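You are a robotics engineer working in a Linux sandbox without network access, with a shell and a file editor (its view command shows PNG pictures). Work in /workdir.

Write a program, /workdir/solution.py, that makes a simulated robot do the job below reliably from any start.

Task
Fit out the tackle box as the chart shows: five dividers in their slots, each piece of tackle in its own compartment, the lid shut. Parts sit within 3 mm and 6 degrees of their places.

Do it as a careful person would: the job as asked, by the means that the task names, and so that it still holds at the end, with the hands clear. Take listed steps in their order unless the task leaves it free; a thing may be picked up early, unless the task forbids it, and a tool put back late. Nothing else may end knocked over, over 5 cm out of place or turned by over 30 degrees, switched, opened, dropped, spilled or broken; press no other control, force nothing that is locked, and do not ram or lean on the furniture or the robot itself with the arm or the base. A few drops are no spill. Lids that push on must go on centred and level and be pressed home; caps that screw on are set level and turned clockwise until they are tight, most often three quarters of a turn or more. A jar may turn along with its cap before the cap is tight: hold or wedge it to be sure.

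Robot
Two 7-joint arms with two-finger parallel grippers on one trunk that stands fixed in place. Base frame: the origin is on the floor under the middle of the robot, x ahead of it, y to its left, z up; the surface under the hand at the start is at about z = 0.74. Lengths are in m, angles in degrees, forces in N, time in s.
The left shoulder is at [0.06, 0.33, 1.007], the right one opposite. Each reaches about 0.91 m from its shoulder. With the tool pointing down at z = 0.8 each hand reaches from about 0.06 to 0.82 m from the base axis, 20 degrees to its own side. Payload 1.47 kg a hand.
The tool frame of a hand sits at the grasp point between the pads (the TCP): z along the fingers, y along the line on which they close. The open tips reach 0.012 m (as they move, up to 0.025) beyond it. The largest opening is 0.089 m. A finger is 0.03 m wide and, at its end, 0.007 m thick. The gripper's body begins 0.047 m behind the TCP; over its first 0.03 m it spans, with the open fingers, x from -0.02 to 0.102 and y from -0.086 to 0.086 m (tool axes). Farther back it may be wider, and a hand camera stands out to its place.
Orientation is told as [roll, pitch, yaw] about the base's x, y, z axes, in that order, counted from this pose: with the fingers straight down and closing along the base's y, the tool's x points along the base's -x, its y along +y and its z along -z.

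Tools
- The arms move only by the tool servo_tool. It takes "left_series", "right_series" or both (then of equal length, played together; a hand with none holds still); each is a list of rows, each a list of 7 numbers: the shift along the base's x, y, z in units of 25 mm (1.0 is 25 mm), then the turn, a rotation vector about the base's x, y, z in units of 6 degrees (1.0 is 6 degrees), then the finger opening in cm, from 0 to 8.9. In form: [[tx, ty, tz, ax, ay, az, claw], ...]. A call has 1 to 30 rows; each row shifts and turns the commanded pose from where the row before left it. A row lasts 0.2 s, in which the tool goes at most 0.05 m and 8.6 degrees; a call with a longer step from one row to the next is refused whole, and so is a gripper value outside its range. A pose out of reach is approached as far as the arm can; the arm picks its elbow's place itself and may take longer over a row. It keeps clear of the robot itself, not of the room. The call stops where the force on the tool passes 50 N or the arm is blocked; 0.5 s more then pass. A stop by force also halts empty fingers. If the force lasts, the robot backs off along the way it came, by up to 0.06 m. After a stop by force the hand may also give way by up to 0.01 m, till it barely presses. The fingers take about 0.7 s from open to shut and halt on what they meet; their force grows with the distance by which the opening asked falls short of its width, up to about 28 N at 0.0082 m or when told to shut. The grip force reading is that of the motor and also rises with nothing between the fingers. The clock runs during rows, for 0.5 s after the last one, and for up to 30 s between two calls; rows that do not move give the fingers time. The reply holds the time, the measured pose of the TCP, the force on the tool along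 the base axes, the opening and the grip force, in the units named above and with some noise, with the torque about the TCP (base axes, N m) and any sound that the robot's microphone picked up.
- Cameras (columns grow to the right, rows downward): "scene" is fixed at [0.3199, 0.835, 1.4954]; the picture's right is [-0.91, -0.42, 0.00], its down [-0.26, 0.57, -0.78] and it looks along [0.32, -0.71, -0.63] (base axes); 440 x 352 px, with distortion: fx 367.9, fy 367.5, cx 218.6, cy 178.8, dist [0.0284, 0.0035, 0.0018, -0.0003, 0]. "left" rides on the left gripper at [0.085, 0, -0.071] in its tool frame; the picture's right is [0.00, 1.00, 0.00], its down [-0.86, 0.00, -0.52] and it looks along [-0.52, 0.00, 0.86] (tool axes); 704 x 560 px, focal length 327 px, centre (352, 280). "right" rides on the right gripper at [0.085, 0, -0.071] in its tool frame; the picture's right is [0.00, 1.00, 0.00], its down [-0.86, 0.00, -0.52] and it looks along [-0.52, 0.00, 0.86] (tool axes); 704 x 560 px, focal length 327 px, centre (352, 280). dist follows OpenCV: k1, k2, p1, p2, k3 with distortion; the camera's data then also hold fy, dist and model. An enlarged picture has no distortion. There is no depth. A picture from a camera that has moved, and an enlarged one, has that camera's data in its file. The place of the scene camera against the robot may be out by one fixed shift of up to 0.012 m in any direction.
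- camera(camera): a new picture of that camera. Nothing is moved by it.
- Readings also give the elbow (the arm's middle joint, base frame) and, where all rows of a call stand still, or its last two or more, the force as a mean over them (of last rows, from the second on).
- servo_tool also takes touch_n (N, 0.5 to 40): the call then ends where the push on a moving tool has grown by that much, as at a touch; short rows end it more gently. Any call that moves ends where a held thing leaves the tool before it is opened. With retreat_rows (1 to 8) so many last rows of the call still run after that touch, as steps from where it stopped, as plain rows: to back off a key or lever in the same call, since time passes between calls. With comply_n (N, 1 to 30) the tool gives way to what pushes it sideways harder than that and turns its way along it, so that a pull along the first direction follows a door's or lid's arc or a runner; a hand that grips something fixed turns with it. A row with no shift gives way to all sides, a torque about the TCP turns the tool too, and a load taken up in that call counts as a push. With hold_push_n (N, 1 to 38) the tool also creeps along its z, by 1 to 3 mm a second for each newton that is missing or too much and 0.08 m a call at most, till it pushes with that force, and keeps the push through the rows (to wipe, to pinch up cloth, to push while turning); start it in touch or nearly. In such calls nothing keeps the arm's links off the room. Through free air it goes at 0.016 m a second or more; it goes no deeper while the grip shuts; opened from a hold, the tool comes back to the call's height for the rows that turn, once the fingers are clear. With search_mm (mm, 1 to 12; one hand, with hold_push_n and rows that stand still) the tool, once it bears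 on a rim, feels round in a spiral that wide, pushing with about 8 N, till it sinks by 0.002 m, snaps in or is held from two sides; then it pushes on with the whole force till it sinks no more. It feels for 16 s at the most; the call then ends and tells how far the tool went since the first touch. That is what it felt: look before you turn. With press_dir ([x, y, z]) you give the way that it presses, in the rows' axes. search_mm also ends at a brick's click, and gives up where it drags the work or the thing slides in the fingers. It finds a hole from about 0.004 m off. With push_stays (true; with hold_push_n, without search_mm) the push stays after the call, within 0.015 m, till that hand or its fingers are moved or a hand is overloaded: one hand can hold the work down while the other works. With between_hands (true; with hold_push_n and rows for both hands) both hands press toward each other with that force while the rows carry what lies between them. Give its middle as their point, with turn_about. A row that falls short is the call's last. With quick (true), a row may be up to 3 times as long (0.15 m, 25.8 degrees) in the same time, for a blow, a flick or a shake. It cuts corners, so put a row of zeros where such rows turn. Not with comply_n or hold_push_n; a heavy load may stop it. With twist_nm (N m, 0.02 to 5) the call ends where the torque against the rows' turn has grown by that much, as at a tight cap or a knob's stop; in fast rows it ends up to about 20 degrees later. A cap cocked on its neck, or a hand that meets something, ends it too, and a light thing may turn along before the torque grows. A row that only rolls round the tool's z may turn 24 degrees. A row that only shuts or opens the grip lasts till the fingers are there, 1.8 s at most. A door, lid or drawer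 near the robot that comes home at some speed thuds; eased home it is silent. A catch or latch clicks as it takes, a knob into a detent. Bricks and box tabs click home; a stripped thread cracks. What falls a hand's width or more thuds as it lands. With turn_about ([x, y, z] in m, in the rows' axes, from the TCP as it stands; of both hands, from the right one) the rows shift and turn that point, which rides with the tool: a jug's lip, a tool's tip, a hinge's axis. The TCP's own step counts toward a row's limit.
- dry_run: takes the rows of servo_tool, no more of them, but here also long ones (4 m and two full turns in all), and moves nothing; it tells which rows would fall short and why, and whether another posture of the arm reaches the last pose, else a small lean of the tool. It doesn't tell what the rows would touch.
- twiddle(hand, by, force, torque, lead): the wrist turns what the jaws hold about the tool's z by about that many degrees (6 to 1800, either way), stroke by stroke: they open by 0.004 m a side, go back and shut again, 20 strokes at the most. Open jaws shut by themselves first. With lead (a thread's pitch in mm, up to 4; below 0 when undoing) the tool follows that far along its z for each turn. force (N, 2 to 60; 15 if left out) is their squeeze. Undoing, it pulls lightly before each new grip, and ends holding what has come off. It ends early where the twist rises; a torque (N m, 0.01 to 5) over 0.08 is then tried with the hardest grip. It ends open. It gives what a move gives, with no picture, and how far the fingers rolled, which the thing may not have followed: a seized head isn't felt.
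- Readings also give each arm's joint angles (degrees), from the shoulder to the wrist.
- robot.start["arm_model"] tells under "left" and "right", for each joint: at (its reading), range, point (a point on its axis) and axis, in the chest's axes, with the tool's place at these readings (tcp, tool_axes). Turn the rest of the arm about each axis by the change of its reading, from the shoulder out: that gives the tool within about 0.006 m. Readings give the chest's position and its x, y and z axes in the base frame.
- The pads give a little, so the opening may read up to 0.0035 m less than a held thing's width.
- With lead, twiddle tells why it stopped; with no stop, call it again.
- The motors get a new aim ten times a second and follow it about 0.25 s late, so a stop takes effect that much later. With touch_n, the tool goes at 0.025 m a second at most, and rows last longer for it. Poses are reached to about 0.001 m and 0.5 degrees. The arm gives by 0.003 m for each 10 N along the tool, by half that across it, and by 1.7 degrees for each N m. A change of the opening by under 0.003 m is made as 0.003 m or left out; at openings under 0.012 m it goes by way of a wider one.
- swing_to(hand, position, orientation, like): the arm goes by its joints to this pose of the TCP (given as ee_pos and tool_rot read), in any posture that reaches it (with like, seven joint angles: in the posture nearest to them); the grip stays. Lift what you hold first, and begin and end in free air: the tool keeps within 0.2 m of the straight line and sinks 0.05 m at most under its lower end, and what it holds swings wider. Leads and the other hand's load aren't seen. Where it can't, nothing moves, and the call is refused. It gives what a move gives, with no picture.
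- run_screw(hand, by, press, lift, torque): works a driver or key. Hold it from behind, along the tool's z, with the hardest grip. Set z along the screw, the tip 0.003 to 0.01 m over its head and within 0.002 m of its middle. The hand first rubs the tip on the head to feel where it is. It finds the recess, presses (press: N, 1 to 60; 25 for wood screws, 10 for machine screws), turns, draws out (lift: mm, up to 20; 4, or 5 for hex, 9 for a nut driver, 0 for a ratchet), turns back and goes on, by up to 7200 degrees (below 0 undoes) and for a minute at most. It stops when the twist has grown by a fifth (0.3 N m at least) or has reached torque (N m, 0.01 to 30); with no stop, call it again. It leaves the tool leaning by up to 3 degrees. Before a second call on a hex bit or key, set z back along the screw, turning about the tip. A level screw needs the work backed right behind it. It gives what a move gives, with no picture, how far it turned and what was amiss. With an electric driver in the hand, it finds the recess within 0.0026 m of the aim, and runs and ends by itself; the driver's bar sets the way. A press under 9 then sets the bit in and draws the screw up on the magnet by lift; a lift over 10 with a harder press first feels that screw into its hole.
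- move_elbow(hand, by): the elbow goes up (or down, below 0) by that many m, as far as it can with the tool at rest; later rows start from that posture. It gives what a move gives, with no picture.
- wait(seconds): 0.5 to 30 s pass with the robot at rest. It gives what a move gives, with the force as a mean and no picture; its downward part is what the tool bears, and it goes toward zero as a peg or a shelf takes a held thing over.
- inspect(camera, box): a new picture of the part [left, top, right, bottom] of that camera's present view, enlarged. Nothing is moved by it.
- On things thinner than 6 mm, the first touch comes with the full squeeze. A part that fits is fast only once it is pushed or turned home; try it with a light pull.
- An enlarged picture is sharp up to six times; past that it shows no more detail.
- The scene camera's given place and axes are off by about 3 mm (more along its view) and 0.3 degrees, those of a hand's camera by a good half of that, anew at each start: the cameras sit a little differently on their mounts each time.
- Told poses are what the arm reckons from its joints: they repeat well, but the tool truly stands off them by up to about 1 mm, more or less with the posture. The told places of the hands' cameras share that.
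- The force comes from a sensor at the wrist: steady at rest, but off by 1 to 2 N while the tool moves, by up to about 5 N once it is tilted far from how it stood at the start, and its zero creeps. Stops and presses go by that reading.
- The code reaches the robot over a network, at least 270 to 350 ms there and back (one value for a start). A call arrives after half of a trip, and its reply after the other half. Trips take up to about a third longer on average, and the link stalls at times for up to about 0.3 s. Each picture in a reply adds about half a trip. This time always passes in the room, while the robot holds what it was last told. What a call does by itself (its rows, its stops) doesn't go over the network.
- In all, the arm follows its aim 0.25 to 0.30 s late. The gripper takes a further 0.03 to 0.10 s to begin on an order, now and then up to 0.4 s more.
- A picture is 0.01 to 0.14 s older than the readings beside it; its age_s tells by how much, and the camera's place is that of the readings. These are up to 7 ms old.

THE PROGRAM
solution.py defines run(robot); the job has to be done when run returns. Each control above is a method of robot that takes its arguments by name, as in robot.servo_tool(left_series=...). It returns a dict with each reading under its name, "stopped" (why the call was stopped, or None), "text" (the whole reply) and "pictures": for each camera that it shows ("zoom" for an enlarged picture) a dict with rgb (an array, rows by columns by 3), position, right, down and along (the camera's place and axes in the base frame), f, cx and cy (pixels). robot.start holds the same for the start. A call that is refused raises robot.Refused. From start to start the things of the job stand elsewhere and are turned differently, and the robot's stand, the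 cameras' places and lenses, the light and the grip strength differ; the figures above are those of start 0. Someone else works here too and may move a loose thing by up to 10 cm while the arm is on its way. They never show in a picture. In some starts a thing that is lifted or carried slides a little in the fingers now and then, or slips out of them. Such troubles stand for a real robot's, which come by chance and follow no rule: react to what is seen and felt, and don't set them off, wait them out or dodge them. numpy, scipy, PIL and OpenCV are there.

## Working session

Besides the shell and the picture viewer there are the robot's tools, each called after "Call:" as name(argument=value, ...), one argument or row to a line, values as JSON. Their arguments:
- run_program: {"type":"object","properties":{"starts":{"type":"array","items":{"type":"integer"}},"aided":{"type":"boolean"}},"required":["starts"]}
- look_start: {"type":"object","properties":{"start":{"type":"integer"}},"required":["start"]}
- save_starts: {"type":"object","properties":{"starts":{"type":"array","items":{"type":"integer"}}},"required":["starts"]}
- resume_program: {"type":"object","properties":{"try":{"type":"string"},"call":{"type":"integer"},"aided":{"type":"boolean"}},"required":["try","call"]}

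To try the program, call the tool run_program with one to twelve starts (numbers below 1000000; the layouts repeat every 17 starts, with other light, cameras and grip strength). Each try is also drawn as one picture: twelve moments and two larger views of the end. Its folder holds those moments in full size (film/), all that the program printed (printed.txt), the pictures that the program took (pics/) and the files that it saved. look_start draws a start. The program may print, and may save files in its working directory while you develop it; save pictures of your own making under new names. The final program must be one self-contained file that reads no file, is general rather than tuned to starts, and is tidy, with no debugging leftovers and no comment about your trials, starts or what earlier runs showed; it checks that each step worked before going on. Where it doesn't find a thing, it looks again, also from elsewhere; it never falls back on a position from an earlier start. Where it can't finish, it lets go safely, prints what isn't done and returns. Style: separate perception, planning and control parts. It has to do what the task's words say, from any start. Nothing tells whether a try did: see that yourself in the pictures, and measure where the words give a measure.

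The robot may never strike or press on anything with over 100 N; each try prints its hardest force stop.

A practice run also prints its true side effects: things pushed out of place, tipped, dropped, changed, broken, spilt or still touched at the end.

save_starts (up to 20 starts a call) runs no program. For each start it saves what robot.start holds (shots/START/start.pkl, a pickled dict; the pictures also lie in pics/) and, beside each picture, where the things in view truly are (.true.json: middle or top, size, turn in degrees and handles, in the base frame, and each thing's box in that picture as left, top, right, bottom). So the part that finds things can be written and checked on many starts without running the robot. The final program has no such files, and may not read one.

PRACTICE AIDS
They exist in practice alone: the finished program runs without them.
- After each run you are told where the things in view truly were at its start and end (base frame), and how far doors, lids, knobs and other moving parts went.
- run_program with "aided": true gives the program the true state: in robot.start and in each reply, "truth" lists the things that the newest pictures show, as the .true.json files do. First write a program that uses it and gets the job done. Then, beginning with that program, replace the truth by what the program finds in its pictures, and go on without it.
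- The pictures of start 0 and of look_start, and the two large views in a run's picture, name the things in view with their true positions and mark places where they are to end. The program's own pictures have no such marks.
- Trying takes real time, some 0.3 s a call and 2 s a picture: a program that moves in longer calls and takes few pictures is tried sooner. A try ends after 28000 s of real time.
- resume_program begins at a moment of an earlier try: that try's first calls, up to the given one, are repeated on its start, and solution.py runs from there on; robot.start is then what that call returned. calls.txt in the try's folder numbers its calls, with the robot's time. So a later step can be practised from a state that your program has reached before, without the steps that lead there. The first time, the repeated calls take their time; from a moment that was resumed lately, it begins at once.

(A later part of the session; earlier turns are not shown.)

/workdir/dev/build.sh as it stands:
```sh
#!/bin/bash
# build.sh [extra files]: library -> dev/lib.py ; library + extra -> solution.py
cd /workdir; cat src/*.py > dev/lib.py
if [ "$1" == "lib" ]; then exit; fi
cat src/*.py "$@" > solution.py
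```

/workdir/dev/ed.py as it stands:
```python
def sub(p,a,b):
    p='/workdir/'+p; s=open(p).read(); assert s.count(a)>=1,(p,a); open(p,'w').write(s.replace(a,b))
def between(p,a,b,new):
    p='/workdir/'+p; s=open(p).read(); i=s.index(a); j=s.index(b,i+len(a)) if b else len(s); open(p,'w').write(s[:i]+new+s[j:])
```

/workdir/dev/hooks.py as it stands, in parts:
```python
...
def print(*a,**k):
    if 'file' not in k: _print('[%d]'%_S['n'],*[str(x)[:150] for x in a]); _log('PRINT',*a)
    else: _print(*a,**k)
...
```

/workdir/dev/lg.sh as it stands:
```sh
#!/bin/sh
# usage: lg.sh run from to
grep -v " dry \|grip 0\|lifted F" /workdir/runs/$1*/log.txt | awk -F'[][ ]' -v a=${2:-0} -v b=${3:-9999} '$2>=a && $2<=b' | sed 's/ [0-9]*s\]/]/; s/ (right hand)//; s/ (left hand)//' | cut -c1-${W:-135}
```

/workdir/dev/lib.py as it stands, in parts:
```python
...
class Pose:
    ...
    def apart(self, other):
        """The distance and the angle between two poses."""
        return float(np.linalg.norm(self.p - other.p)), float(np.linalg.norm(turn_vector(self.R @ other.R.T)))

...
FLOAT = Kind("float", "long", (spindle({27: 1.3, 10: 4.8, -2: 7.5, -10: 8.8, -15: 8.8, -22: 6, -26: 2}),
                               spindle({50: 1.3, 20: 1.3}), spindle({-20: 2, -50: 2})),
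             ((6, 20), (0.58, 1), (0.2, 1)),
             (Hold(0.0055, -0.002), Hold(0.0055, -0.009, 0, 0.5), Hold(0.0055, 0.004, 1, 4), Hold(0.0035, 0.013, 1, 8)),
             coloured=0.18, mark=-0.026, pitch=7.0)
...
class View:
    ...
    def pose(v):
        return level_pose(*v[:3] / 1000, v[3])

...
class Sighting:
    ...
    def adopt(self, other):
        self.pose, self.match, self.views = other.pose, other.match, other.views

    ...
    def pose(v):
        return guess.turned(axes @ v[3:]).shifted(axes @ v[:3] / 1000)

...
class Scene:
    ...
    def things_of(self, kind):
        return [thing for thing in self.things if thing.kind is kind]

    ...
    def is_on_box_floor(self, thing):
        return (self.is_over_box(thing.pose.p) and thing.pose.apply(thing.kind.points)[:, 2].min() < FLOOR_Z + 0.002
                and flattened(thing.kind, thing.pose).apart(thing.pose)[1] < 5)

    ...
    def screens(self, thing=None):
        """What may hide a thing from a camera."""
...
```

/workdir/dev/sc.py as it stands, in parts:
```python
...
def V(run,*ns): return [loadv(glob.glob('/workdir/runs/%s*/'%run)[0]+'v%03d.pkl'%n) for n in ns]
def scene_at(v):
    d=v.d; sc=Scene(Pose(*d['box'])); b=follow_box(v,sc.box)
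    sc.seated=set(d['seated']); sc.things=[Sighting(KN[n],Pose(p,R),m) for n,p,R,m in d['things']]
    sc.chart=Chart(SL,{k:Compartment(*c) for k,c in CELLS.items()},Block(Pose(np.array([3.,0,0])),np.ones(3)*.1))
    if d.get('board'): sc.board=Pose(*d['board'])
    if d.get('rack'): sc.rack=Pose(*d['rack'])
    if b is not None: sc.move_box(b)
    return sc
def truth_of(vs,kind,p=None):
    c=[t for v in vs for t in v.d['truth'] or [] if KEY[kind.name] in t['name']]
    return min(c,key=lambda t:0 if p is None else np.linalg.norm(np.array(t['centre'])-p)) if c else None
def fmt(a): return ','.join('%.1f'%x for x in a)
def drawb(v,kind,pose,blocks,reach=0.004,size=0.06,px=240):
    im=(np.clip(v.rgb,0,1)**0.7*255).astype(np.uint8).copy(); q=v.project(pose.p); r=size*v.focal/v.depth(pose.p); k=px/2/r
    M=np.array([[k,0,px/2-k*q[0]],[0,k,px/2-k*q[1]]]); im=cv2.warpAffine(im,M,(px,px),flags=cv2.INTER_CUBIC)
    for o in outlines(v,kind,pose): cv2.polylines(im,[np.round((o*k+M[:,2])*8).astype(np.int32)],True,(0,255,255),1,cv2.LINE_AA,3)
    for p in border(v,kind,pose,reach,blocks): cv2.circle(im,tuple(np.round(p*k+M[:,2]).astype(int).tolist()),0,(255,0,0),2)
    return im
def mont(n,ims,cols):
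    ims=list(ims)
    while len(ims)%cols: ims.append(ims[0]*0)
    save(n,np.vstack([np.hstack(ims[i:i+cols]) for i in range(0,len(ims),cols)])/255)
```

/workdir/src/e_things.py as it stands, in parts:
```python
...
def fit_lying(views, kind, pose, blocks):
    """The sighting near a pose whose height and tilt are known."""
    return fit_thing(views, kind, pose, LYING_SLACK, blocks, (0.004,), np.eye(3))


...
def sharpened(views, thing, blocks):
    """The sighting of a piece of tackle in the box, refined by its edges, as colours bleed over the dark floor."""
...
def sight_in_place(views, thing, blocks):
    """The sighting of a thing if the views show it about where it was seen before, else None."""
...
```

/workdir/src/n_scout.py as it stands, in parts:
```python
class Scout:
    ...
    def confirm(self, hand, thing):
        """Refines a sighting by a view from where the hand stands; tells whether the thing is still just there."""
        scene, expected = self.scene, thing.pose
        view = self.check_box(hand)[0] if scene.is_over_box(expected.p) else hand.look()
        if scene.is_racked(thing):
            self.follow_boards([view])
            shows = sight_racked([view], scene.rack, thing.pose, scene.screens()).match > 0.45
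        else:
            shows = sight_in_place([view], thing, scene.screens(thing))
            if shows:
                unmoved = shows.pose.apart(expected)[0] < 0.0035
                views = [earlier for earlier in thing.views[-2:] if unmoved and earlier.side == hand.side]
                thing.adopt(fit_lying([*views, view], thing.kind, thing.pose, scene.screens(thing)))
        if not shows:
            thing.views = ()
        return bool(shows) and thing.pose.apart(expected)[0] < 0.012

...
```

```bash
cd /workdir && sed -n 1,330p src/e_things.py
```

```text
# ---- Loose things ----------------------------------------------------------------------------------------------------

@dataclass(eq=False)
class Sighting:
    """Where a thing was seen, and how well its outline there matches the views (0 to 1; 0 for a mere guess)."""
    kind: Kind
    pose: Pose
    match: float = 0.0
    views: tuple = ()

    def adopt(self, other):
        self.pose, self.match, self.views = other.pose, other.match, other.views

    def distance(self, points):
        local = self.pose.local(points)
        return np.min([(local @ faces[:, :3].T + faces[:, 3]).max(-1) for faces in self.kind.faces], 0)


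def outlines(view, kind, pose):
    """The convex outline of each of the thing's parts in the picture."""
    pixels = [view.project(pose.apply(part)) for part in kind.parts]
    return [part[cv2.convexHull(part.astype(np.float32), returnPoints=False)[:, 0]] for part in pixels]


def outline_distance(view, kind, pose, pixels):
    """How far, in mm, the pixels lie outside the thing's outline."""
    distances = []
    for corners in outlines(view, kind, pose):
        normals = (np.roll(corners, -1, 0) - corners) @ [[0, -1], [1, 0]]
        normals /= np.linalg.norm(normals, axis=1, keepdims=True) + 1e-9
        distances.append((pixels @ normals.T - (corners * normals).sum(1)).max(1))
    return np.min(distances, 0) * 1000 * view.depth(pose.p) / view.focal


def drawn(view, kind, pose, margin=0.0):
    """The mask of the pixels that the thing, grown by a margin, would cover."""
    mask, width = np.zeros(view.val.shape, np.uint8), round(2 * margin * view.focal / max(view.depth(pose.p), 0.03))
    for corners in outlines(view, kind, pose):
        corners = np.round(np.clip(corners, -4000, 4000) * 8).astype(np.int32)
        cv2.fillConvexPoly(mask, corners, 1, shift=3)
        if width > 1:
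            cv2.polylines(mask, [corners], True, 1, width, shift=3)
    return mask > 0


def disc(pixels):
    return cv2.getStructuringElement(cv2.MORPH_ELLIPSE, (2 * int(max(pixels, 1)) + 1,) * 2)


def silhouette(view, kind, pose, reach):
    """The mask of what shows of the thing within reach of where it is expected.

    That is its own colour, and whatever is joined to it and unlike the ground round about.
    """
    near = drawn(view, kind, pose, reach)
    own = near & view.own_colour(kind)
    mask = own.copy()
    if kind.mottled and own.any() and not near.all():
        ring, ground = drawn(view, kind, pose, reach + 0.005) & ~near, np.zeros((TINTS, TINTS), np.float32)
        np.add.at(ground, tuple(view.tint[ring].T), 1)
        common = cv2.GaussianBlur(ground, (0, 0), 1) > 0.002 * ground.sum()
        mask[near] |= ndimage.distance_transform_edt(~common)[tuple(view.tint[near].T)] > 1.5
        mask[near] |= (view.sat[near] < 0.16) & (view.val[near] > 1.3 * np.percentile(view.val[ring], 80))
    size = view.focal / max(view.depth(pose.p), 0.03) / 1000
    mask = cv2.morphologyEx(cv2.medianBlur(mask.astype(np.uint8), 3), cv2.MORPH_CLOSE, disc(size))
    _, labels = cv2.connectedComponents(mask)
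    votes = np.bincount(labels[own & drawn(view, kind, pose, reach / 2)], minlength=2)
    votes[0] = 0
    return np.isin(labels, np.flatnonzero(votes > 0.05 * votes.max()))


def border(view, kind, pose, reach, blocks):
    """Up to some 120 pixels on the true border of the thing's silhouette."""
    contours, _ = cv2.findContours(silhouette(view, kind, pose, reach).astype(np.uint8), cv2.RETR_EXTERNAL,
                                   cv2.CHAIN_APPROX_NONE)
    pixels = np.concatenate([np.zeros((0, 1, 2), int), *contours])[:, 0]
    inner = cv2.erode(drawn(view, kind, pose, reach).astype(np.uint8), disc(1))
    pixels = pixels[inner[pixels[:, 1], pixels[:, 0]] > 0][::len(pixels) // 120 + 1].astype(float)
    return pixels[is_shown(view, kind, pose, pixels, blocks)]


def is_shown(view, kind, pose, pixels, blocks):
    """At which of the pixels nothing stands between the camera and the thing."""
    front = Block(pose, kind.half).grown(0.004).entry(view.camera.p, view.rays(pixels)) + 0.007
    return ~view.hidden(pixels, np.minimum(front, view.depth(pose.p) + min(kind.half[1:].max(), 0.01)), blocks)


def overlap(view, kind, pose, blocks):
    """The shares of the thing's outline that show its colours and its silhouette, and that should show it."""
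    model, seen = drawn(view, kind, pose), silhouette(view, kind, pose, 0.008)
    white = np.zeros_like(model)
    if kind.form == "long" and seen.any():  # A dark back looks like shade, a white belly like the floor.
        level = np.median(view.val[seen])
        white = model & (view.sat < 0.16) & (view.val > max(0.9 * level, 0.45))
        seen |= white | (model & (view.val < 0.5 * level))
    if kind.form != "plate":
        seen = ndimage.binary_fill_holes(seen)
    rows, columns = np.nonzero(model | seen)
    stride = len(rows) // 1500 + 1
    shown = is_shown(view, kind, pose, np.column_stack([columns, rows])[::stride].astype(float), blocks)
    at = rows[::stride][shown], columns[::stride][shown]
    whole = max(model.sum(), *(cv2.contourArea(corners.astype(np.float32)) for corners in outlines(view, kind, pose)))
    own = (model & view.own_colour(kind))[at].sum()
    return np.array([own + min(white[at].sum(), 2 * own), (model & seen)[at].sum(), shown.sum()]) * stride / (whole + 1)


def match(views, kind, pose, blocks=()):
    coloured, common, union = np.sum([overlap(view, kind, pose, blocks) for view in views], 0)
    return float(min(common, coloured / kind.coloured) / (union + 0.08))


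def fit_thing(views, kind, guess, slack, blocks=(), reaches=(0.012, 0.004), axes=None):
    """The sighting near a guess whose outline fits the views.

    slack tells how far off the guess may be, in mm along and degrees about the axes (its own if none are given).
    """
    axes = guess.R if axes is None else axes

    def pose(v):
        return guess.turned(axes @ v[3:]).shifted(axes @ v[:3] / 1000)

    def misfit(v):
        off = np.concatenate([outline_distance(view, kind, pose(v), pixels) for view, pixels in zip(views, borders)])
        return np.concatenate([soft * np.arcsinh(off / soft), 2 * v / slack])

    values, views = np.zeros(6), [view for view in views if view.faces(guess.p, kind.half.max())]
    for reach in reaches:
        borders, soft = [border(view, kind, pose(values), reach, blocks) for view in views], 125 * reach
        if sum(map(len, borders)) < 12:
            return Sighting(kind, guess)
        values = least_squares(lambda v: misfit(v - 100), values + 100, method="lm", diff_step=1e-4, xtol=1e-5,
                               ftol=1e-3, max_nfev=150).x - 100
    return Sighting(kind, pose(values), match(views, kind, pose(values), blocks), tuple(views))


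LYING_SLACK = np.array([20, 20, 0.05, 0.1, 0.1, 20])


def slack_of(kind, views):
    """How far off a guess at a thing that lies about may be; one view alone tells little about its height."""
    slack = {"long": [20, 20, 4, 3, 10, 30], "round": [20, 20, 4, 12, 12, 5], "plate": [20, 20, 4, 10, 10, 30],
             "board": [50, 50, 0.1, 0.1, 0.1, 30]}[kind.form]
    return np.array(slack, float) * (1 if len(views) > 1 else np.array([1, 1, 0.1, 0.3, 0.3, 1]))


def postures(kind, middle, yaw):
    """The ways in which a thing may lie whose colour shows round a middle, stretched along a yaw."""
    if kind.form == "long":
        return [level_pose(*middle, yaw + flip) @ Pose(np.array([-kind.mark, 0, 0])) for flip in (0, 180)]
    if kind.form == "round":
        tilts = [(way, 30 if kind is SPOOL else 90) for way in range(0, 360, 60)]
        tilts += [(way, 90) for way in range(0, 180, 45) if kind is SPOOL]
        return [Pose(middle)] + [Pose(middle, spin(way) @ turn([0, tilt, 0])) for way, tilt in tilts]
    return [level_pose(*middle, yaw), *(Pose(middle, spin(yaw + way) @ turn([90, 0, 0])) for way in (0, 90))]


def colour_patches(view, kind, blocks=()):
    """The middle, on the level at which things lie, and the yaw of each patch of the kind's colour and size."""
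    own = cv2.morphologyEx(view.own_colour(kind).astype(np.uint8), cv2.MORPH_OPEN, np.ones((2, 2)))
    _, labels, stats, middles = cv2.connectedComponentsWithStats(cv2.morphologyEx(own, cv2.MORPH_CLOSE, disc(1)))
    level, found = BOARD_Z + 0.004, []
    for index in np.flatnonzero(stats[1:, cv2.CC_STAT_AREA] > 20) + 1:
        middle = view.on_level(middles[index], level)
        depth = view.depth(middle)
        share = stats[index, cv2.CC_STAT_AREA] * (depth / view.focal) ** 2 / (4 * np.prod(np.sort(kind.half)[1:]))
        least = 0.025 if kind.form == "long" else 0.2 * kind.coloured
        if (least < share < 2 and (WORK_AREA[0] < middle[:2]).all() and (middle[:2] < WORK_AREA[1]).all()
                and not view.hidden(middles[index][None], depth, blocks)[0]):
            points = view.on_level(np.argwhere(labels == index)[:, ::-1], level)
            found.append((points.mean(0), heading(np.linalg.eigh(np.cov(points[:, :2].T))[1][:, 1]), share))
    return [patch[:2] for patch in sorted(found, key=lambda patch: abs(np.log(patch[2] / 0.7)))[:6]]


def label_votes(views, tub):
    """How much more the end of the tub toward its z looks like the one with the white label than the other does."""
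    votes = 0.0
    for view, end in product(views, (-1, 1)):
        spots = tub.apply(grid(*[np.linspace(-0.006, 0.006, 5)] * 2, [end * TUB.half[2]]))
        facing = end * tub.R[:, 2] @ unit(view.camera.p - spots[12])
        if facing > 0.15 and not view.hidden(view.project(spots), view.depth(spots)).all():
            votes += end * facing * (view.sample(view.sat < 0.25, spots).mean() - 0.3)
    return votes


def eye_votes(views, kind, pose):
    """How much more the end of a lure toward its x looks like the one with the eye than the other does."""
    votes, (place, across, colour) = 0.0, kind.eye
    for view, end in product(views, (-1, 1)):
        spots = grid(end * place + np.linspace(-0.006, 0.006, 13), np.linspace(-across, across, 11), [0.0])
        spots = pose.apply(spots) + 0.005 * unit(view.camera.p - pose.p)
        ring = view.colour(*colour) & (view.val > 0.85 * np.median(view.sample(view.val, spots)))
        votes += end * view.sample(ring, spots).mean()
    return votes


def right_way_round(views, thing):
    """The sighting, turned end for end if its marks call for that where its outline doesn't tell."""
    if thing.kind is TUB and label_votes(views, thing.pose) < 0:
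        return replace(thing, pose=thing.pose @ Pose(R=turn([180, 0, 0])))
    if thing.kind.eye and eye_votes(views, thing.kind, thing.pose) < -0.02:
        return replace(thing, pose=thing.pose @ Pose(R=spin(180)))
    return thing


def search_thing(views, kind, blocks=()):
    """The sightings, best first, that fit the patches of the kind's colour in the views."""
    sightings = []
    for view in views[::-1]:
        for middle, yaw in colour_patches(view, kind, blocks):
            if any(sighting.match > 0.75 and drawn(view, kind, sighting.pose)[tuple(view.pixel(middle)[::-1])]
                   for sighting in sightings):
                continue
            guesses = postures(kind, middle, yaw)[:1 if kind.form == "round" else None]
            rough = [fit_thing([view], kind, guess, slack_of(kind, [view]), blocks, (0.012,)) for guess in guesses]
            fits = [fit_thing(views, kind, one.pose, slack_of(kind, views), blocks, (0.02, 0.008, 0.004))
                    for one in rough if one.match > 0.35]
            if fits and kind.form == "round" and fits[0].match > 0.5:
                tilted = [fit_thing(views, kind, guess, slack_of(kind, views), blocks, (0.006, 0.004))
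                          for guess in postures(kind, fits[0].pose.p, yaw)[1:]]
                fits += [replace(one, match=one.match - 0.01) for one in tilted]
            sightings += [one for one in fits if kind is not FLOAT or one.pose.local(middle)[0] < kind.mark / 3]
    return sorted((right_way_round(views, sighting) for sighting in sightings), key=lambda sighting: -sighting.match)


def sight_again(views, thing, others, blocks):
    """The best sighting in the views of a thing that is expected at a pose among other things, or None.

    A thing that was just set down most likely lies as it was left.
    """
    kind = thing.kind
    near = [fit_thing(views, kind, thing.pose, slack_of(kind, views), blocks)]
    if kind is DIVIDER:
        near.append(fit_thing(views, kind, flattened(kind, thing.pose), LYING_SLACK, blocks, (0.012, 0.004), np.eye(3)))
    near = max(near, key=lambda one: one.match)
    trust = 0.15 if thing.match == 0 and kind is not DIVIDER and near.pose.apart(thing.pose)[0] < 0.008 else 0.02
    found = [one for one in search_thing(views, kind, blocks)
             if one.pose.apart(thing.pose)[0] < 0.2 and not any(is_part_of(one, other) for other in others)]
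    if kind is DIVIDER and near.match > 0.68:  # Others of its kind may stand near by.
        found = [one for one in found if one.pose.apart(near.pose)[0] < 0.02]
    best = max([near, *found], key=lambda one: one.match + trust * (one is near))
    if best.match + trust * (best is near) < 0.52:
        return None
    return right_way_round(views, best)


def flattened(kind, pose):
    """The pose turned the shortest way to one in which the thing can lie or stand on level ground."""
    if kind.form == "long":
        return level_pose(*pose.p, pose.yaw) @ Pose(R=turn([0, kind.pitch, 0]))
    axes = pose.R.T[2 if kind.form == "round" else 0:]
    return pose.turned(swing(max([*axes, *-axes], key=lambda axis: axis[2]), UP))


def settle(views, thing, levels, blocks):
    """The sighting refined by knowing that a thing lies on one of the levels, and flat unless it looks otherwise."""
    kind, pose = thing.kind, thing.pose
    flat = flattened(kind, pose)
    if kind.form == "long":
        pose = level_pose(*pose.p, pose.yaw) @ Pose(R=turn([0, np.degrees(np.arcsin(-pose.R[2, 0])), 0]))
    tilt = flat.apart(pose)[1]
    if tilt < 35 and (kind is DIVIDER or len(levels) == 1):
        lying = max((fit_thing(views, kind, kind.resting(flat, level), LYING_SLACK, blocks, (0.007, 0.004), np.eye(3))
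                     for level in levels), key=lambda one: one.match)
        if lying.match > thing.match - 0.04:
            return lying
    if tilt < (30 if kind is SINKER else 12 if kind.form == "round" else 4):
        pose = flat
    lowest = pose.apply(kind.points)[:, 2].min()
    level = min(levels, key=lambda z: abs(z + 0.001 - lowest))
    lying, gap = fit_lying(views, kind, kind.resting(pose, level), blocks), abs(level + 0.001 - lowest)
    return lying if gap < 0.0045 or (gap < 0.01 and lying.match > thing.match - 0.08) else thing


def settle_spool(views, spool, rests, blocks):
    """The sighting of the spool in the best of the rests, as its outline tells little of its tilt; else None."""
    lying = max((fit_lying(views, SPOOL, rest, blocks) for rest in rests),
                key=lambda one: one.match - np.arccos(min(abs(one.pose.R[:, 2] @ spool.pose.R[:, 2]), 1)) / 5)
    return lying if lying.match > spool.match - 0.06 else None


def fit_lying(views, kind, pose, blocks):
    """The sighting near a pose whose height and tilt are known."""
    return fit_thing(views, kind, pose, LYING_SLACK, blocks, (0.004,), np.eye(3))


def edge_scores(view, kind, pose, others, blocks):
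    """How well the thing's outline, moved from a pose to each of some others close by, parts light from dark."""
    contours, _ = cv2.findContours(drawn(view, kind, pose).astype(np.uint8), cv2.RETR_LIST, cv2.CHAIN_APPROX_NONE)
    pixels = np.concatenate([np.zeros((0, 1, 2)), *contours])[:, 0]
    normals = (np.roll(pixels, -3, 0) - np.roll(pixels, 3, 0)) @ [[0, 1], [-1, 0]]
    normals *= 0.001 * view.focal / view.depth(pose.p) / (np.linalg.norm(normals, axis=1, keepdims=True) + 1e-9)
    pairs = np.array([pixels - normals, pixels + normals])[:, is_shown(view, kind, pose, pixels, blocks)]
    pairs = pose.local(view.on_level(pairs[:, ::2], pose.p[2]))
    points = np.array([other.apply(pairs) for other in others])
    light, own = view.sample(np.log(view.val + 0.05), points), view.sample(view.own_colour(kind), points)
    return (np.clip(light[:, 0] - light[:, 1], 0, 0.3) + 0.1 * (own[:, 0] - own[:, 1])).sum(1)


def eyelet_scores(view, kind, pose, others, blocks):
    """How well bright spots fit the eyelets at a lure's ends, when it is moved from a pose to each of some others."""
    ends = np.outer([kind.points[:, 0].min() - 0.001, kind.points[:, 0].max() + 0.001], [1, 0, 0])
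    ends = ends[~view.hidden(view.project(pose.apply(ends)), view.depth(pose.apply(ends)) - 0.004, blocks)]
    size, light = 0.0013 * view.focal / view.depth(pose.p), np.log(view.rgb.min(2) + 0.05)
    spots = cv2.GaussianBlur(light, (0, 0), size) - cv2.GaussianBlur(light, (0, 0), 2 * size)
    return 30 * np.clip(view.sample(spots, np.array([other.apply(ends) for other in others])), 0, 0.3).sum(1)


def sharpened(views, thing, blocks):
    """The sighting of a piece of tackle in the box, refined by its edges, as colours bleed over the dark floor."""
    if thing.kind in (DIVIDER, SINKER):
        return thing
    kind, pose, shifts = thing.kind, thing.pose, np.linspace(-0.004, 0.004, 17)
    measures = (edge_scores, eyelet_scores) if kind in LURES else (edge_scores,)
    if kind.form == "round":  # Only its top is lit.
        heights = kind.points @ pose.R[2]
        kind = replace(kind, parts=(kind.points[heights > heights.max() - 0.004],))
    moves = grid(shifts, shifts, [0.0], np.linspace(-5, 5, 11) if kind.form == "long" else [0.0])
    others = [pose.turned(UP * move[3]).shifted(move[:3]) for move in moves]
    scores = sum(measure(view, kind, pose, others, blocks) for measure, view in product(measures, views))
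    best = moves[scores >= scores.max() - 0.05 * abs(scores.max())].mean(0)
    return replace(thing, pose=pose.turned(UP * best[3]).shifted(best[:3]))


def stand_tub(views, tub, blocks):
    """The sighting of the tub upright on the box's floor, if the views show its label and rim that way; else None."""
    circle, top = np.array([spin(angle)[:, 0] for angle in range(0, 360, 15)]), TUB.half[2] * UP

    def least_share(pose):
        label, rim = pose.p + top + 0.0088 * circle, pose.p + top + 0.012 * circle
```

```bash
cd /workdir && sed -n 330,458p src/e_things.py; cat > dev/t_cf.py <<'E'
from t_drop import *
vs=V('047_start246',19,23,28); sc=scene_at(vs[-1]); th=sc.things_of(FLOAT)[0]; t=truth_of(vs,FLOAT)
e=lambda p:fmt((p.p-t['centre'])*1000)
print([v.side for v in vs],e(th.pose)); S=sc.screens(th)
s=sight_in_place(vs[2:],th,S); print('in place',e(s.pose),s.match)
for sel in (vs,vs[:2],vs[2:]):
    l=fit_lying(sel,FLOAT,th.pose,S); print(len(sel),e(l.pose),e(sharpened(sel,l,S).pose))
mont('a',[drawb(v,FLOAT,th.pose,S,px=420) for v in vs],3)
E
python3 dev/t_cf.py; ls -t dev/*.png | head -2
```

```text
        label, rim = pose.p + top + 0.0088 * circle, pose.p + top + 0.012 * circle
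        return min(min(view.sample(view.colour((0, 360), (0, 0.25), (0.25, 1)), label).mean(),
                       view.sample(view.own_colour(TUB), rim).mean() + 0.25) for view in views)

    best = max((sharpened(views, replace(tub, pose=TUB.resting(Pose(point), FLOOR_Z)), blocks)
                for point in (tub.pose.p, tub.pose.apply(top))), key=lambda one: least_share(one.pose))
    return best if least_share(best.pose) > 0.7 else None


def sight_in_place(views, thing, blocks):
    """The sighting of a thing if the views show it about where it was seen before, else None."""
    kind = thing.kind
    now = fit_thing(views, kind, thing.pose, slack_of(kind, views[:1]), blocks, (0.007, 0.004))
    shift, angle = now.pose.apart(thing.pose)
    shows = now.match > (0.2 if kind is DIVIDER else min(0.45, 0.7 * thing.match))
    return now if shows and shift < 0.007 and (angle < 12 or kind.form == "round") else None


def sight_held(views, kind, expected, axes, blocks):
    """The sighting of a thing between fingers that close along the y of the axes, along which it can't slide.

    Tackle is partly hidden or shaded there; it counts as having slid only where the views leave no doubt.
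    """
    seen = fit_thing(views, kind, expected, np.array([8, 0.7, 8, 1.5, 10, 1.5]), blocks, (0.012, 0.005, 0.0025), axes)
    unmoved = Sighting(kind, expected, match(views, kind, expected, blocks))
    shift, angle = seen.pose.apart(expected)
    plain = seen.match > unmoved.match + 0.1 and (kind.form == "round" or shift > 0.0065 or angle > 8)
    return seen if seen.match > 0.5 and (plain or kind is DIVIDER) else unmoved


def is_gone(views, thing, blocks):
    """Whether the views show the place of an earlier sighting without the thing."""
    facing = [view for view in views if view.faces(thing.pose.p, 0.0)]
    coloured, _, shown = sum((overlap(view, thing.kind, thing.pose, blocks) for view in facing), np.zeros(3))
    return thing.match == 0 or (shown > 0.6 and coloured < 0.3 * thing.kind.coloured * shown)


def is_part_of(thing, other):
    """Whether a sighting merely shows a part of another, better seen thing."""
    inside = other.distance(thing.pose.apply(thing.kind.rough_skin)) < 0.003
    return other.kind is not thing.kind and other.match > thing.match - 0.05 and inside.mean() > 0.55


def distinct(things):
    """The sightings without those that repeat an earlier one."""
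    return [thing for number, thing in enumerate(things)
            if all(thing.pose.apart(earlier.pose)[0] > 0.025 for earlier in things[:number])]


def sight_racked(views, rack, place, blocks):
    """The sighting of a divider at a place in the rack. It may lean there; the fingers will set it upright."""
    blocks = [*blocks, *rack_blocks(rack)[1:],
              *(Block(other, DIVIDER.half) for other in rack_places(rack) if other.apart(place)[0] > RACK_PITCH / 2)]
    foot = Pose(np.array([0, 0, 0.004 - DIVIDER.half[2]]))
    guess = max((place @ foot @ Pose(R=turn([lean, 0, 0])) @ foot.inverse() for lean in (0, -10, 10)),
                key=lambda pose: match(views, DIVIDER, pose, blocks))
    seen = fit_thing(views, DIVIDER, guess, np.array([4, 1, 0.05, 3, 0.1, 0.5]), blocks, (0.006, 0.003))
    along, across, _ = place.local((seen.pose @ foot).p)
    return replace(seen, pose=place.shifted(along * place.R[:, 0]), match=seen.match * (abs(across) < 0.0035))


def is_seated(views, seat, blocks):
    """Whether the views show a divider's top edge just where it lies when the divider is right down in a seat."""
    edge, verdicts = seat.apply(grid(np.linspace(-0.018, 0.018, 9), [0.0], [DIVIDER.half[2]])), []
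    for view in views:
        across = unit(cross(seat.R[:, 0], view.camera.p - edge[4]))
        across *= np.copysign(1, across[2])
        shown = edge[~view.hidden(view.project(edge), view.depth(edge) - 0.004, blocks)]
        if len(shown) > 4:
            margin = 0.003 + DIVIDER.half[1] * abs(across @ seat.R[:, 1]) + 2 * view.depth(edge[4]) / view.focal
            on = view.sample(view.own_colour(DIVIDER) | view.colour(*SHINING_EDGE), shown - 0.001 * across[2] * across)
            beyond = view.sample(view.own_colour(DIVIDER), shown + margin * across)
            verdicts.append(on.mean() > 0.5 and beyond.mean() < 0.3)
    return bool(verdicts) and all(verdicts)


def lid_angle(views, box):
    """How far the lid stands open, by where all the views show its tab; None if they don't."""
    tab = grid(np.linspace(-TAB_END + 0.002, -LID_LENGTH - 0.002, 4), np.linspace(-0.017, 0.017, 9), [0.002])
    angles = np.arange(0, 131.0)
    points = np.concatenate([lid_frame(box, angle).apply(tab) for angle in angles])
    yellow = [np.maximum(view.sample(view.own_colour(DIVIDER), points),
                         0.15 * view.hidden(view.project(points), view.depth(points))) for view in views]
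    score = np.reshape(yellow, (len(views), len(angles), -1)).mean(2).prod(0) ** (1 / len(views))
    peak = (score > score.max() - 0.05) & (np.abs(angles - angles[score.argmax()]) < 5)
    return float(angles[peak].mean()) if score.max() > 0.35 else None


PLAN_CELL = 0.003


def plan_of(views, colour, z, blocks=()):
    """A plan of the level z over the work area: 1 where most of the views that show a place show that colour there."""
    axes = [np.arange(low, high, PLAN_CELL) for low, high in WORK_AREA.T]
    points = np.pad(grid(*axes), ((0, 0), (0, 1)), constant_values=z)
    votes = sum((view.sample(view.colour(*colour), points, 0.5) - 0.5) * (view.depth(points) > 0.05)
                * ~view.hidden(view.project(points), view.depth(points), blocks) for view in views)
    return (votes > 0.1).reshape(len(axes[0]), -1).astype(np.uint8)


def bare_table(views):
    """A plan that tells how far round each place the views show nothing but the table's top."""
    plan = cv2.morphologyEx(plan_of(views, TABLE_WOOD, TABLE_Z), cv2.MORPH_CLOSE, disc(1))
    return ndimage.distance_transform_edt(np.pad(plan, 1))[1:-1, 1:-1] * PLAN_CELL


def find_board(views, kind, known, blocks):
    """The pose of a board of light wood: the known one, if any, unless the views clearly show another."""
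    plan, cell = plan_of(views, LIGHT_WOOD, BOARD_Z, blocks), PLAN_CELL
    plan = cv2.morphologyEx(cv2.morphologyEx(plan, cv2.MORPH_CLOSE, disc(1)), cv2.MORPH_OPEN, disc(3))
    sightings = []
    for contour in cv2.findContours(plan, cv2.RETR_EXTERNAL, cv2.CHAIN_APPROX_NONE)[0]:
        if 0.4 < cv2.contourArea(contour) * cell ** 2 / (4 * kind.half[0] * kind.half[1]) < 1.7:
            middle, _, yaw = cv2.minAreaRect((contour[:, 0, ::-1] * cell + WORK_AREA[0]).astype(np.float32))
            sightings += [fit_thing(views, kind, level_pose(*middle, BOARD_Z - kind.half[2], wrap(yaw + way, 180)),
                                    slack_of(kind, views), blocks, (0.03, 0.012, 0.004)) for way in (0, 90)]
    best, least = max(sightings, key=lambda sighting: sighting.match, default=None), 0.6
    if best and known is not None and best.pose.apart(known)[0] > 0.01:
        facing = [view for view in views if view.faces(known.p, kind.half.max())]
        least = max(least, match(facing, kind, known, blocks) + 0.1 if facing else 0.0)
    return best.pose if best and best.match > least else known


def follow_board(views, kind, pose, blocks):
    """The pose of a board that was seen before, refined if the views show it there."""
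    if pose is None or not any(view.faces(pose.p, 0.0) for view in views):
        return pose
    seen = fit_thing(views, kind, pose, np.array([5, 5, 0.1, 0.1, 0.1, 3]), blocks)
    return seen.pose if seen.match > 0.78 else pose
['right', 'right', 'right'] -0.1,0.9,-1.0
in place -0.7,-2.5,-0.6 0.7919729395693749
3 -0.1,-1.0,-1.0 0.1,0.8,-1.0
2 0.2,-0.2,-1.0 0.2,0.9,-1.0
1 -0.7,-2.6,-1.0 -0.4,-1.4,-1.0
dev/b.png
dev/a.pngTraceback (most recent call last):
  File "/workdir/dev/t_cf.py", line 8, in <module>
    mont('a',[drawb(v,FLOAT,th.pose,S,px=420) for v in vs],3)
    ~~~~^^^^^^^^^^^^^^^^^^^^^^^^^^^^^^^^^^^^^^^^^^^^^^^^^^^^^
  File "/workdir/dev/sc.py", line 28, in mont
    save(n,np.vstack([np.hstack(ims[i:i+cols]) for i in range(0,len(ims),cols)])/255)
    ~~~~^^^^^^^^^^^^^^^^^^^^^^^^^^^^^^^^^^^^^^^^^^^^^^^^^^^^^^^^^^^^^^^^^^^^^^^^^^^^^
  File "/workdir/dev/data.py", line 17, in save
    def save(n,im): cv2.imwrite(n,np.ascontiguousarray((np.clip(im,0,1)*255).astype(np.uint8)[:,:,::-1]))
                    ~~~~~~~~~~~^^^^^^^^^^^^^^^^^^^^^^^^^^^^^^^^^^^^^^^^^^^^^^^^^^^^^^^^^^^^^^^^^^^^^^^^^^
cv2.error: OpenCV(4.12.0) /io/opencv/modules/imgcodecs/src/loadsave.cpp:1051: error: (-2:Unspecified error) could not find a writer for the specified extension in function 'imwrite_'
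```

```bash
cd /workdir && python3 - <<'E'
import sys; sys.path.insert(0,'/workdir/dev')
from ed import *
sub('src/n_scout.py','''            if shows:
                unmoved = shows.pose.apart(expected)[0] < 0.0035
                views = [earlier for earlier in thing.views[-2:] if unmoved and earlier.side == hand.side]
                thing.adopt(fit_lying([*views, view], thing.kind, thing.pose, scene.screens(thing)))
''','''            if shows:
                boxed, screens = scene.is_on_box_floor(thing), scene.screens(thing)
                unmoved = shows.pose.apart(expected)[0] < (0.005 if boxed else 0.0035)
                views = [*(earlier for earlier in thing.views[-2:] if unmoved and earlier.side == hand.side), view]
                lying = fit_lying(views, thing.kind, thing.pose, screens)
                thing.adopt(sharpened(views, lying, screens) if boxed else lying)
''')
E
dev/build.sh dev/hooks.py dev/x38.py
```

```text
(no output)
```

Call:
resume_program(
  try="044_start246",
  call=412,
  aided=true,
)

```text
start 246: the program ran to its end; ended at 924 s after 66 calls; force stops 0; side effects: none; picture: runs/048_start246/film.png
truly, at the start (base frame, m): tackle box middle [0.623, -0.016, 0.758], turned -89.0 degrees; yellow divider middle [0.603, 0.299, 0.767], turned -91.0 degrees; yellow divider middle [0.603, 0.259, 0.767], turned -91.0 degrees; yellow divider middle [0.603, 0.219, 0.767], turned -91.0 degrees; yellow divider middle [0.602, 0.179, 0.767], turned -91.0 degrees; yellow divider middle [0.602, 0.139, 0.767], turned -91.0 degrees; green minnow lure middle [0.513, -0.265, 0.76], turned -79.0 degrees; pink pencil lure middle [0.59, -0.285, 0.76], turned -90.0 degrees; orange crank lure middle [0.58, -0.404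, 0.76], turned -90.0 degrees; red popper lure middle [0.479, -0.083, 0.748], turned 19.0 degrees; bell sinker middle [0.633, -0.405, 0.763], turned -90.0 degrees; purple bead tub middle [0.463, -0.46, 0.751], turned 123.0 degrees; white float middle [0.697, -0.477, 0.748], turned -146.0 degrees; blue leader spool middle [0.764, -0.367, 0.748], turned 70.0 degrees; tackle board middle [0.615, -0.335, 0.75], turned -90.0 degrees; divider board middle [0.603, 0.219, 0.75], turned -91.0 degrees
truly, at the end (base frame, m): tackle box middle [0.619, -0.017, 0.758], turned -88.0 degrees; yellow divider middle [0.563, 0.056, 0.759], turned -87.0 degrees; yellow divider middle [0.618, 0.021, 0.759], turned -87.0 degrees; yellow divider middle [0.674, -0.015, 0.759], turned 92.0 degrees; yellow divider middle [0.567, -0.057, 0.759], turned -87.0 degrees; yellow divider middle [0.622, -0.093, 0.759], turned 92.0 degrees; green minnow lure middle [0.671, 0.042, 0.752], turned -89.0 degrees; pink pencil lure middle [0.677, -0.071, 0.752], turned -91.0 degrees; orange crank lure middle [0.617, 0.06, 0.752], turned -89.0 degrees; red popper lure middle [0.62, -0.037, 0.752], turned -87.0 degrees; bell sinker middle [0.622, -0.111, 0.755], turned 30.0 degrees; purple bead tub middle [0.563, 0.076, 0.755], turned 82.0 degrees; white float middle [0.565, -0.003, 0.752], turned -88.0 degrees; blue leader spool middle [0.764, -0.367, 0.748], turned 70.0 degrees; tackle board middle [0.615, -0.335, 0.75], turned -90.0 degrees; divider board middle [0.602, 0.212, 0.75], turned -91.0 degrees
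truly, parts that move: tackle box lid turns from 0 (shut) to 125 (open) degrees: 125 at the start, 125 to 125 on the way, 125 at the end
[16] drag float True 1 565,-11,838 y92 l0 6s
[54] drag float True 1 565,-12,838 y-88 l0 6s
True
[8 809s] inspect True float m0.79 err 0,-0,-1 yaw 0 tilt 7/19 OFF -0,4 y0 [5, 8]
[14 824s]   reply ["stopped in row 8 (right hand): the force on the tool changed by as much as was asked; the commanded pose now lies on the row's l
[16 827s] PRINT drag float True 1 565,-11,838 y92 l0 6s
[23 840s] inspect True float m0.80 err -0,1,-1 yaw 1 tilt 7/19 OFF -0,5 y0 [19, 23]
[25 850s] unwound right -22,-29,-2,139,-1,71,-163
[26 850s] choose float 4s right 563,34,771 y-87 l0 open 15/8.3 -> 563,28,771 y-88 l0 drop 0 shift 0
[28 855s] confirm True m0.81 err -0,0,-1 yaw 0 tilt 7/19
[33 866s] picked gap 0.0088
[37 867s] in_hand True err 0,4,-0 yaw 0 tilt 7/20 moved 0.0mm 0.0deg gap 0.0088
[38 872s] let go 563,28,770 y-87 l0 drop -0 F [0.1, -0.3, 0.1]
[39 873s]    grip 0.0088 ask 0.0110 -> 0.0112
[40 875s]    lifted F [0.7, -0.1, -0.1]
[46 882s] inspect True float m0.77 err -1,-0,-1 yaw -1 tilt 7/19 OFF -1,-3 y0 [43, 46]
[52 895s]   reply ["stopped in row 8 (right hand): the force on the tool changed by as much as was asked; the commanded pose now lies on the row's l
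[54 899s] PRINT drag float True 1 565,-12,838 y-88 l0 6s
[60 906s] inspect True float m0.76 err -1,0,-1 yaw 0 tilt 7/19 OFF -1,-3 y-0 [57, 60]

END min 0,-0,1 y-1 t0 | pen 2,1,1 y-3 t0 | cra 1,1,1 y-1 t0 | pop 0,-1,1 y1 t0 | sin -0,1,0 t0 | bea 1,-0,1 t0 | flo 1,-3,0 y0 t19 | lea 187,-279,-3 t0 lid [125.0]
[66] Not done: the leader spool; the lid.
calls 66 t 924.3 real 53
```

View /workdir/start0/pics/000_left.png

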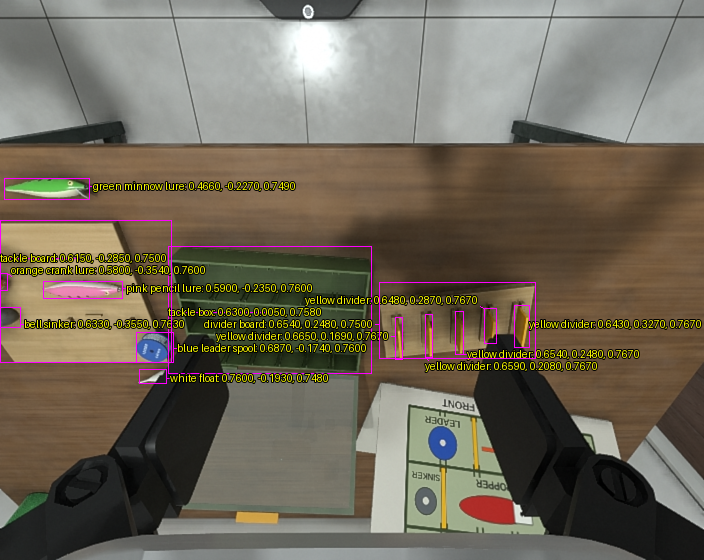

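```bash
cd /workdir && cat dev/drags.py | head -30; python3 dev/drags.py 04 | tail -40; grep -h -A6 "choose float" runs/03[678]*/log.txt runs/044*/log.txt | grep -h "choose float\|let go" | cut -c1-140 | head -70
```

```text
import re,glob,sys
for r in sorted(sum((glob.glob('/workdir/runs/%s*/log.txt'%a) for a in sys.argv[1:]),[])):
    last={};pend=None
    for l in open(r):
        m=re.search(r'inspect True (.*?) m\d.*OFF (\S+) y(\S+)',l)
        if m:
            if pend and pend[0]==m[1]: print(r.split('/')[3][:3],r.split('start')[1][:-8],pend[0][:6],pend[1],'->',m[2],m[3] if m[1] not in('bead tub','leader spool') else '',pend[2],end=' | '); pend=None
            last[m[1]]=m[2]+(' '+m[3] if m[1] not in('bead tub','leader spool') else '')
        m=re.search(r'drag (.*?) True 1 \S+ (\S+ \S+)',l)
        if m: pend=(m[1],last.get(m[1]),m[2])
044 133 minnow 2,-0 -5 -> -0,-1 -2 y8 l0 | 044 133 bead t 5,-0 -> 1,2  y0 l0 | 044 200 pencil 2,3 0 -> 1,-2 0 y-9 l0 | 044 205 crank -11,-8 -15 -> 0,-0 -0 y134 l0 | 044 220 crank 0,-1 -5 -> 0,0 1 y93 l0 | 044 220 bead t 0,4 -> 1,1  y-0 l15 | 044 220 bead t -0,4 -> 2,2  y-0 l0 | 044 246 minnow 2,-2 -3 -> 2,1 -0 y2 l15 | 044 246 minnow 2,1 -0 -> 1,-0 -1 y-45 l21 | 044 246 float -0,4 0 -> 0,4 -0 y-88 l0 | 044 246 float 0,4 -0 -> -1,6 -0 y92 l0 | 044 250 bead t 5,0 -> 0,-1  y-0 l0 | 044 285 bead t -5,-1 -> -6,-2  y-180 l0 | 044 285 bead t -3,2 -> -2,-2  y180 l0 | 044 289 pencil 2,3 0 -> 0,2 1 y-3 l0 | 044 289 popper -1,3 -0 -> 1,2 0 y-94 l0 | 044 289 popper 1,2 0 -> -1,1 0 y86 l0 | 044 289 float -3,-1 -4 -> -4,-1 -0 y86 l0 | 044 289 float -4,-1 -0 -> -3,-0 -0 y-94 l0 | 046 246 float -0,4 0 -> -1,5 -0 y-88 l0 | 046 246 float -1,5 -0 -> -0,5 -1 y92 l0 | 047 246 float -0,4 0 -> -0,5 -0 y92 l0 | 047 246 float 0,3 1 -> -1,4 0 y-88 l0 | 048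 246 float -0,4 0 -> -0,5 0 y92 l0 | 048 246 float -1,-3 0 -> -1,-3 -0 y-88 l0 | [347 658s] choose float 3s right 701,-292,767 y-170 l0 open 36/17.6 -> 535,-5,771 y-90 l0 drop 0 shift 0
[359 680s] let go 536,-4,771 y-91 l0 drop -0 F [-0.1, 0.2, 0.8]
[408 780s] choose float 3s right 373,-95,767 y-122 l0 open 36/17.6 -> 477,50,771 y103 l0 drop 0 shift 0
[420 801s] let go 477,52,772 y102 l0 drop 0 F [-0.2, 0.2, 1.0]
[614 1283s] choose float 3s right 482,-133,767 y177 l0 open 36/17.6 -> 581,13,771 y-93 l0 drop 0 shift 0
[626 1304s] let go 579,14,771 y-93 l0 drop 0 F [-0.1, 1.1, 0.8]
[634 1315s] choose float 2s None
[634 1315s] choose float 2s None
[634 1315s] choose float 2s None
[634 1315s] choose float 2s None
[648 1349s] choose float 2s None
[648 1349s] choose float 2s None
[648 1349s] choose float 2s None
[648 1349s] choose float 2s None
[664 1395s] choose float 2s None
[664 1395s] choose float 2s None
[664 1395s] choose float 2s None
[664 1395s] choose float 2s None
[678 1429s] choose float 2s None
[678 1429s] choose float 2s None
[678 1429s] choose float 2s None
[678 1429s] choose float 2s None
[693 1466s] choose float 3s right 575,-20,770 y85 l0 open 17/12.1 -> 580,36,771 y-93 l0 drop 0 shift 0
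[383 739s] choose float 1s None
[405 784s] let go 552,-94,774 y-20 l0 drop 0 F [-0.1, 0.6, 1.4]
[468 900s] choose float 1s None
[471 913s] choose float 4s right 786,-255,776 y-31 l38 open 22/17.4 -> 485,-14,778 y-112 l29 drop 0 shift 0
[480 938s] let go 485,-13,779 y-112 l29 drop 0 F [-0.1, 0.6, 0.8]
[492 961s] choose float 3s right 497,-1,767 y-112 l0 open 36/17.6 -> 585,-7,771 y-110 l0 drop 0 shift 0
[504 980s] let go 585,-6,772 y-111 l1 drop 1 F [-0.1, 0.2, 0.3]
[356 670s] choose float 5s right 758,-198,770 y114 l10 open 35/17.3 -> 574,28,774 y-94 l3 drop 0 shift 0
[368 695s] let go 574,26,774 y-93 l3 drop -0 F [0.5, 1.2, 0.7]
[376 747s] choose float 6s right 672,-181,767 y-154 l0 open 36/17.6 -> 457,25,771 y95 l0 drop 0 shift 0
[388 771s] let go 458,24,772 y95 l1 drop 0 F [0.4, -0.2, 0.5]
[467 890s] choose float 1s right 590,-195,779 y-65 l0 open 36/17.6 -> 478,69,771 y-86 l0 drop 0 shift 0
[479 914s] let go 478,69,772 y-86 l0 drop 1 F [-0.2, 0.2, 0.2]
[348 662s] choose float 6s right 557,-316,779 y56 l0 open 36/17.6 -> 431,45,771 y-88 l0 drop 0 shift 0
[361 692s] let go 430,45,772 y-88 l0 drop 1 F [0.1, 0.0, 0.2]
[348 690s] choose float 0s right 719,-281,779 y90 l0 open 36/17.6 -> 568,-4,771 y-103 l0 drop 0 shift 0
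[360 716s] let go 568,-4,772 y-103 l0 drop 1 F [0.4, 0.4, 1.0]
[352 680s] choose float 8s right 381,-256,767 y-176 l0 open 26/8.3 -> 474,-39,771 y92 l0 drop 0 shift 0
[364 703s] let go 474,-40,771 y92 l0 drop 0 F [-0.1, 0.5, 0.2]
[478 1009s] choose float 6s right 424,-384,772 y-175 l8 open 36/17.6 -> 514,37,774 y-93 l10 drop 0 shift 0
[490 1033s] let go 513,39,775 y-92 l10 drop 1 F [0.2, 0.4, 1.3]
[375 715s] choose float 6s right 706,-359,772 y33 l13 open 35/17.3 -> 581,94,779 y82 l9 drop 3 shift 3
[387 741s] let go 582,92,778 y81 l8 drop 1 F [-0.4, 0.1, 0.2]
[358 710s] choose float 3s right 700,-292,767 y-170 l0 open 36/17.6 -> 533,-4,771 y-90 l0 drop 0 shift 0
[370 730s] let go 534,-4,772 y-91 l0 drop 0 F [-0.1, 0.3, 0.0]
[541 1044s] choose float 3s right 372,-94,767 y-121 l0 open 36/17.6 -> 476,58,771 y102 l0 drop 0 shift 0
[557 1069s] let go 475,62,774 y102 l8 drop 9 F [0.7, -0.2, 1.7]
[354 682s] choose float 2s right 693,-479,770 y-146 l8 open 30/17.6 -> 565,3,774 y-89 l8 drop 0 shift 2
[369 706s] choose float 1s right 676,-469,778 y-172 l53 open 35/17.3 -> 567,-8,790 y-91 l45 drop 0 shift 0
[384 732s] choose float 3s right 687,-475,773 y17 l19 open 22/17.3 -> 566,-1,777 y90 l16 drop 0 shift 2
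[397 763s] let go 565,-5,778 y89 l16 drop 0 F [-0.3, 0.1, 0.2]
[374 722s] choose float 3s right 495,-426,772 y-175 l8 open 36/17.6 -> 589,-57,774 y-102 l7 drop 0 shift 0
[386 744s] let go 590,-57,775 y-102 l7 drop 0 F [-0.2, 0.0, 1.5]
[506 980s] choose float 6s right 616,-412,767 y63 l0 open 36/17.6 -> 419,7,771 y-91 l0 drop 0 shift 0
[519 1010s] let go 420,7,773 y-90 l1 drop 0 F [0.2, 0.2, 0.0]
[379 737s] choose float 2s right 483,-133,767 y177 l0 open 36/17.6 -> 580,18,771 y-93 l0 drop 0 shift 0
[391 758s] let go 579,19,771 y-93 l0 drop 0 F [0.4, 0.4, 0.5]
[323 646s] choose float 2s None
[346 702s] let go 552,-93,774 y-21 l0 drop 0 F [-0.1, -0.1, 0.4]
[395 802s] choose float 1s None
[398 815s] choose float 4s right 785,-255,776 y-31 l38 open 22/17.4 -> 485,-4,778 y-113 l29 drop 0 shift 0
[414 853s] choose float 2s None
[415 853s] choose float 2s right 790,-244,776 y161 l38 open 22/17.4 -> 485,-4,778 y67 l29 drop 0 shift 0
[424 884s] let go 485,-3,778 y67 l29 drop 0 F [0.6, -0.3, 0.9]
[437 913s] choose float 4s right 498,9,767 y-112 l0 open 36/17.6 -> 586,-6,771 y-111 l0 drop 0 shift 0
[449 935s] let go 587,-7,772 y-111 l0 drop 0 F [0.7, -0.5, 0.2]
[352 687s] choose float 3s right 746,-360,767 y136 l0 open 36/17.6 -> 534,-18,771 y-89 l0 drop 0 shift 0
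```

```bash
cd /workdir && dev/build.sh lib && W=150 dev/lg.sh 044_start205 40 110 | head -30; time python3 dev/t_drop.py divider 044_start205 044_start285 044_start250 044_start133 038_start127 038_start129 2>&1 | grep -v "^0.* m0\.[89].*tilt [0-9]/0" | cut -c1-170 | head -30
```

```text
[42] survey right False min 0.90 pen 0.90 cra 0.87 pop 0.88 sin 0.82 bea 0.87 flo 0.80 lea 0.68 board 565,-335,746 rack 566,221,746
[46] choose divider 7s left 566,141,791 y-180 l0 open 21/3.0 -> 592,-97,783 y180 l0 drop 0 shift 0
[48] confirm True m0.69 err -1,1,1 yaw 0 tilt 0/0
[53]   reply ['stopped in row 6: the held thing left the tool; the commanded pose is now the measured one']
[53] PRINT Setback: the divider slipped out.
[59] inspect True divider m0.89 err -3,-1,-6 yaw 14 tilt 90/116  [56, 59]
[59] choose divider 0s None
[59] choose divider 0s None
[59] choose divider 0s None
[59] drag divider False 3 562,107,838 y-90 l0 0s
[59] drag divider False 3 592,-262,933 y90 l44 0s
[59] PRINT Setback: no way to take the divider was found.
[65] inspect True divider m0.89 err -3,-1,-6 yaw 14 tilt 90/116  [62, 65]
[65] choose divider 0s None
[65] choose divider 0s None
[65] choose divider 0s None
[65] drag divider False 3 567,109,845 y180 l1 0s
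[65] drag divider False 3 592,-261,933 y90 l44 0s
[65] PRINT Setback: no way to take the divider was found.
[71] inspect True divider m0.89 err -3,-1,-6 yaw 14 tilt 90/116  [68, 71]
[71] choose divider 0s None
[71] choose divider 0s None
[71] choose divider 0s None
[71] drag divider False 3 564,108,842 y-90 l0 0s
[71] drag divider False 3 592,-262,933 y90 l44 0s
[71] PRINT Setback: no way to take the divider was found.
[77] inspect True divider m0.89 err -2,-1,-6 yaw 14 tilt 90/116  [74, 77]
[77] choose divider 0s None
[77] choose divider 0s None
[77] choose divider 0s None
BAD 044_205 divider [56, 59] m0.89 d -3,-1,-6 z 0,-13 yaw 0 tilt 90/116 at [0.566, 0.109, 0.748] ft [0.74, 0.756] 0.5s
044_205 divider [62, 65] m0.93 d -0,0,-1 z 0,-1 yaw 0 tilt 68/116 at [0.566, 0.109, 0.748] ft [0.74, 0.756] 0.4s
044_205 divider [105, 108] m0.93 d 0,1,1 z 0,2 yaw 0 tilt 61/116 at [0.532, 0.109, 0.748] ft [0.74, 0.756] 0.6s
044_205 divider [123, 126] m0.85 d 0,1,1 z -0,0 yaw 0 tilt 0/180 at [0.46, -0.02, 0.755] ft [0.74, 0.771] 0.3s
038_129 divider [65, 68] m0.92 d 1,-0,1 z 0,0 yaw 0 tilt 90/90 at [0.436, 0.143, 0.741] ft [0.74, 0.743] 0.4s
038_129 divider [81, 84] m0.92 d -0,-1,1 z 0,0 yaw 0 tilt 90/90 at [0.439, 0.144, 0.741] ft [0.74, 0.743] 0.5s
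038_129 divider [99, 103] m0.91 d -0,-2,1 z 0,0 yaw 0 tilt 90/90 at [0.34, 0.001, 0.741] ft [0.74, 0.743] 0.4s
038_129 divider [118, 122] m0.85 d -0,-2,1 z 0,0 yaw -0 tilt 180/0 at [0.341, 0.0, 0.755] ft [0.74, 0.771] 0.3s
real	0m5.181s
user	0m7.356s
sys	0m0.136s
```

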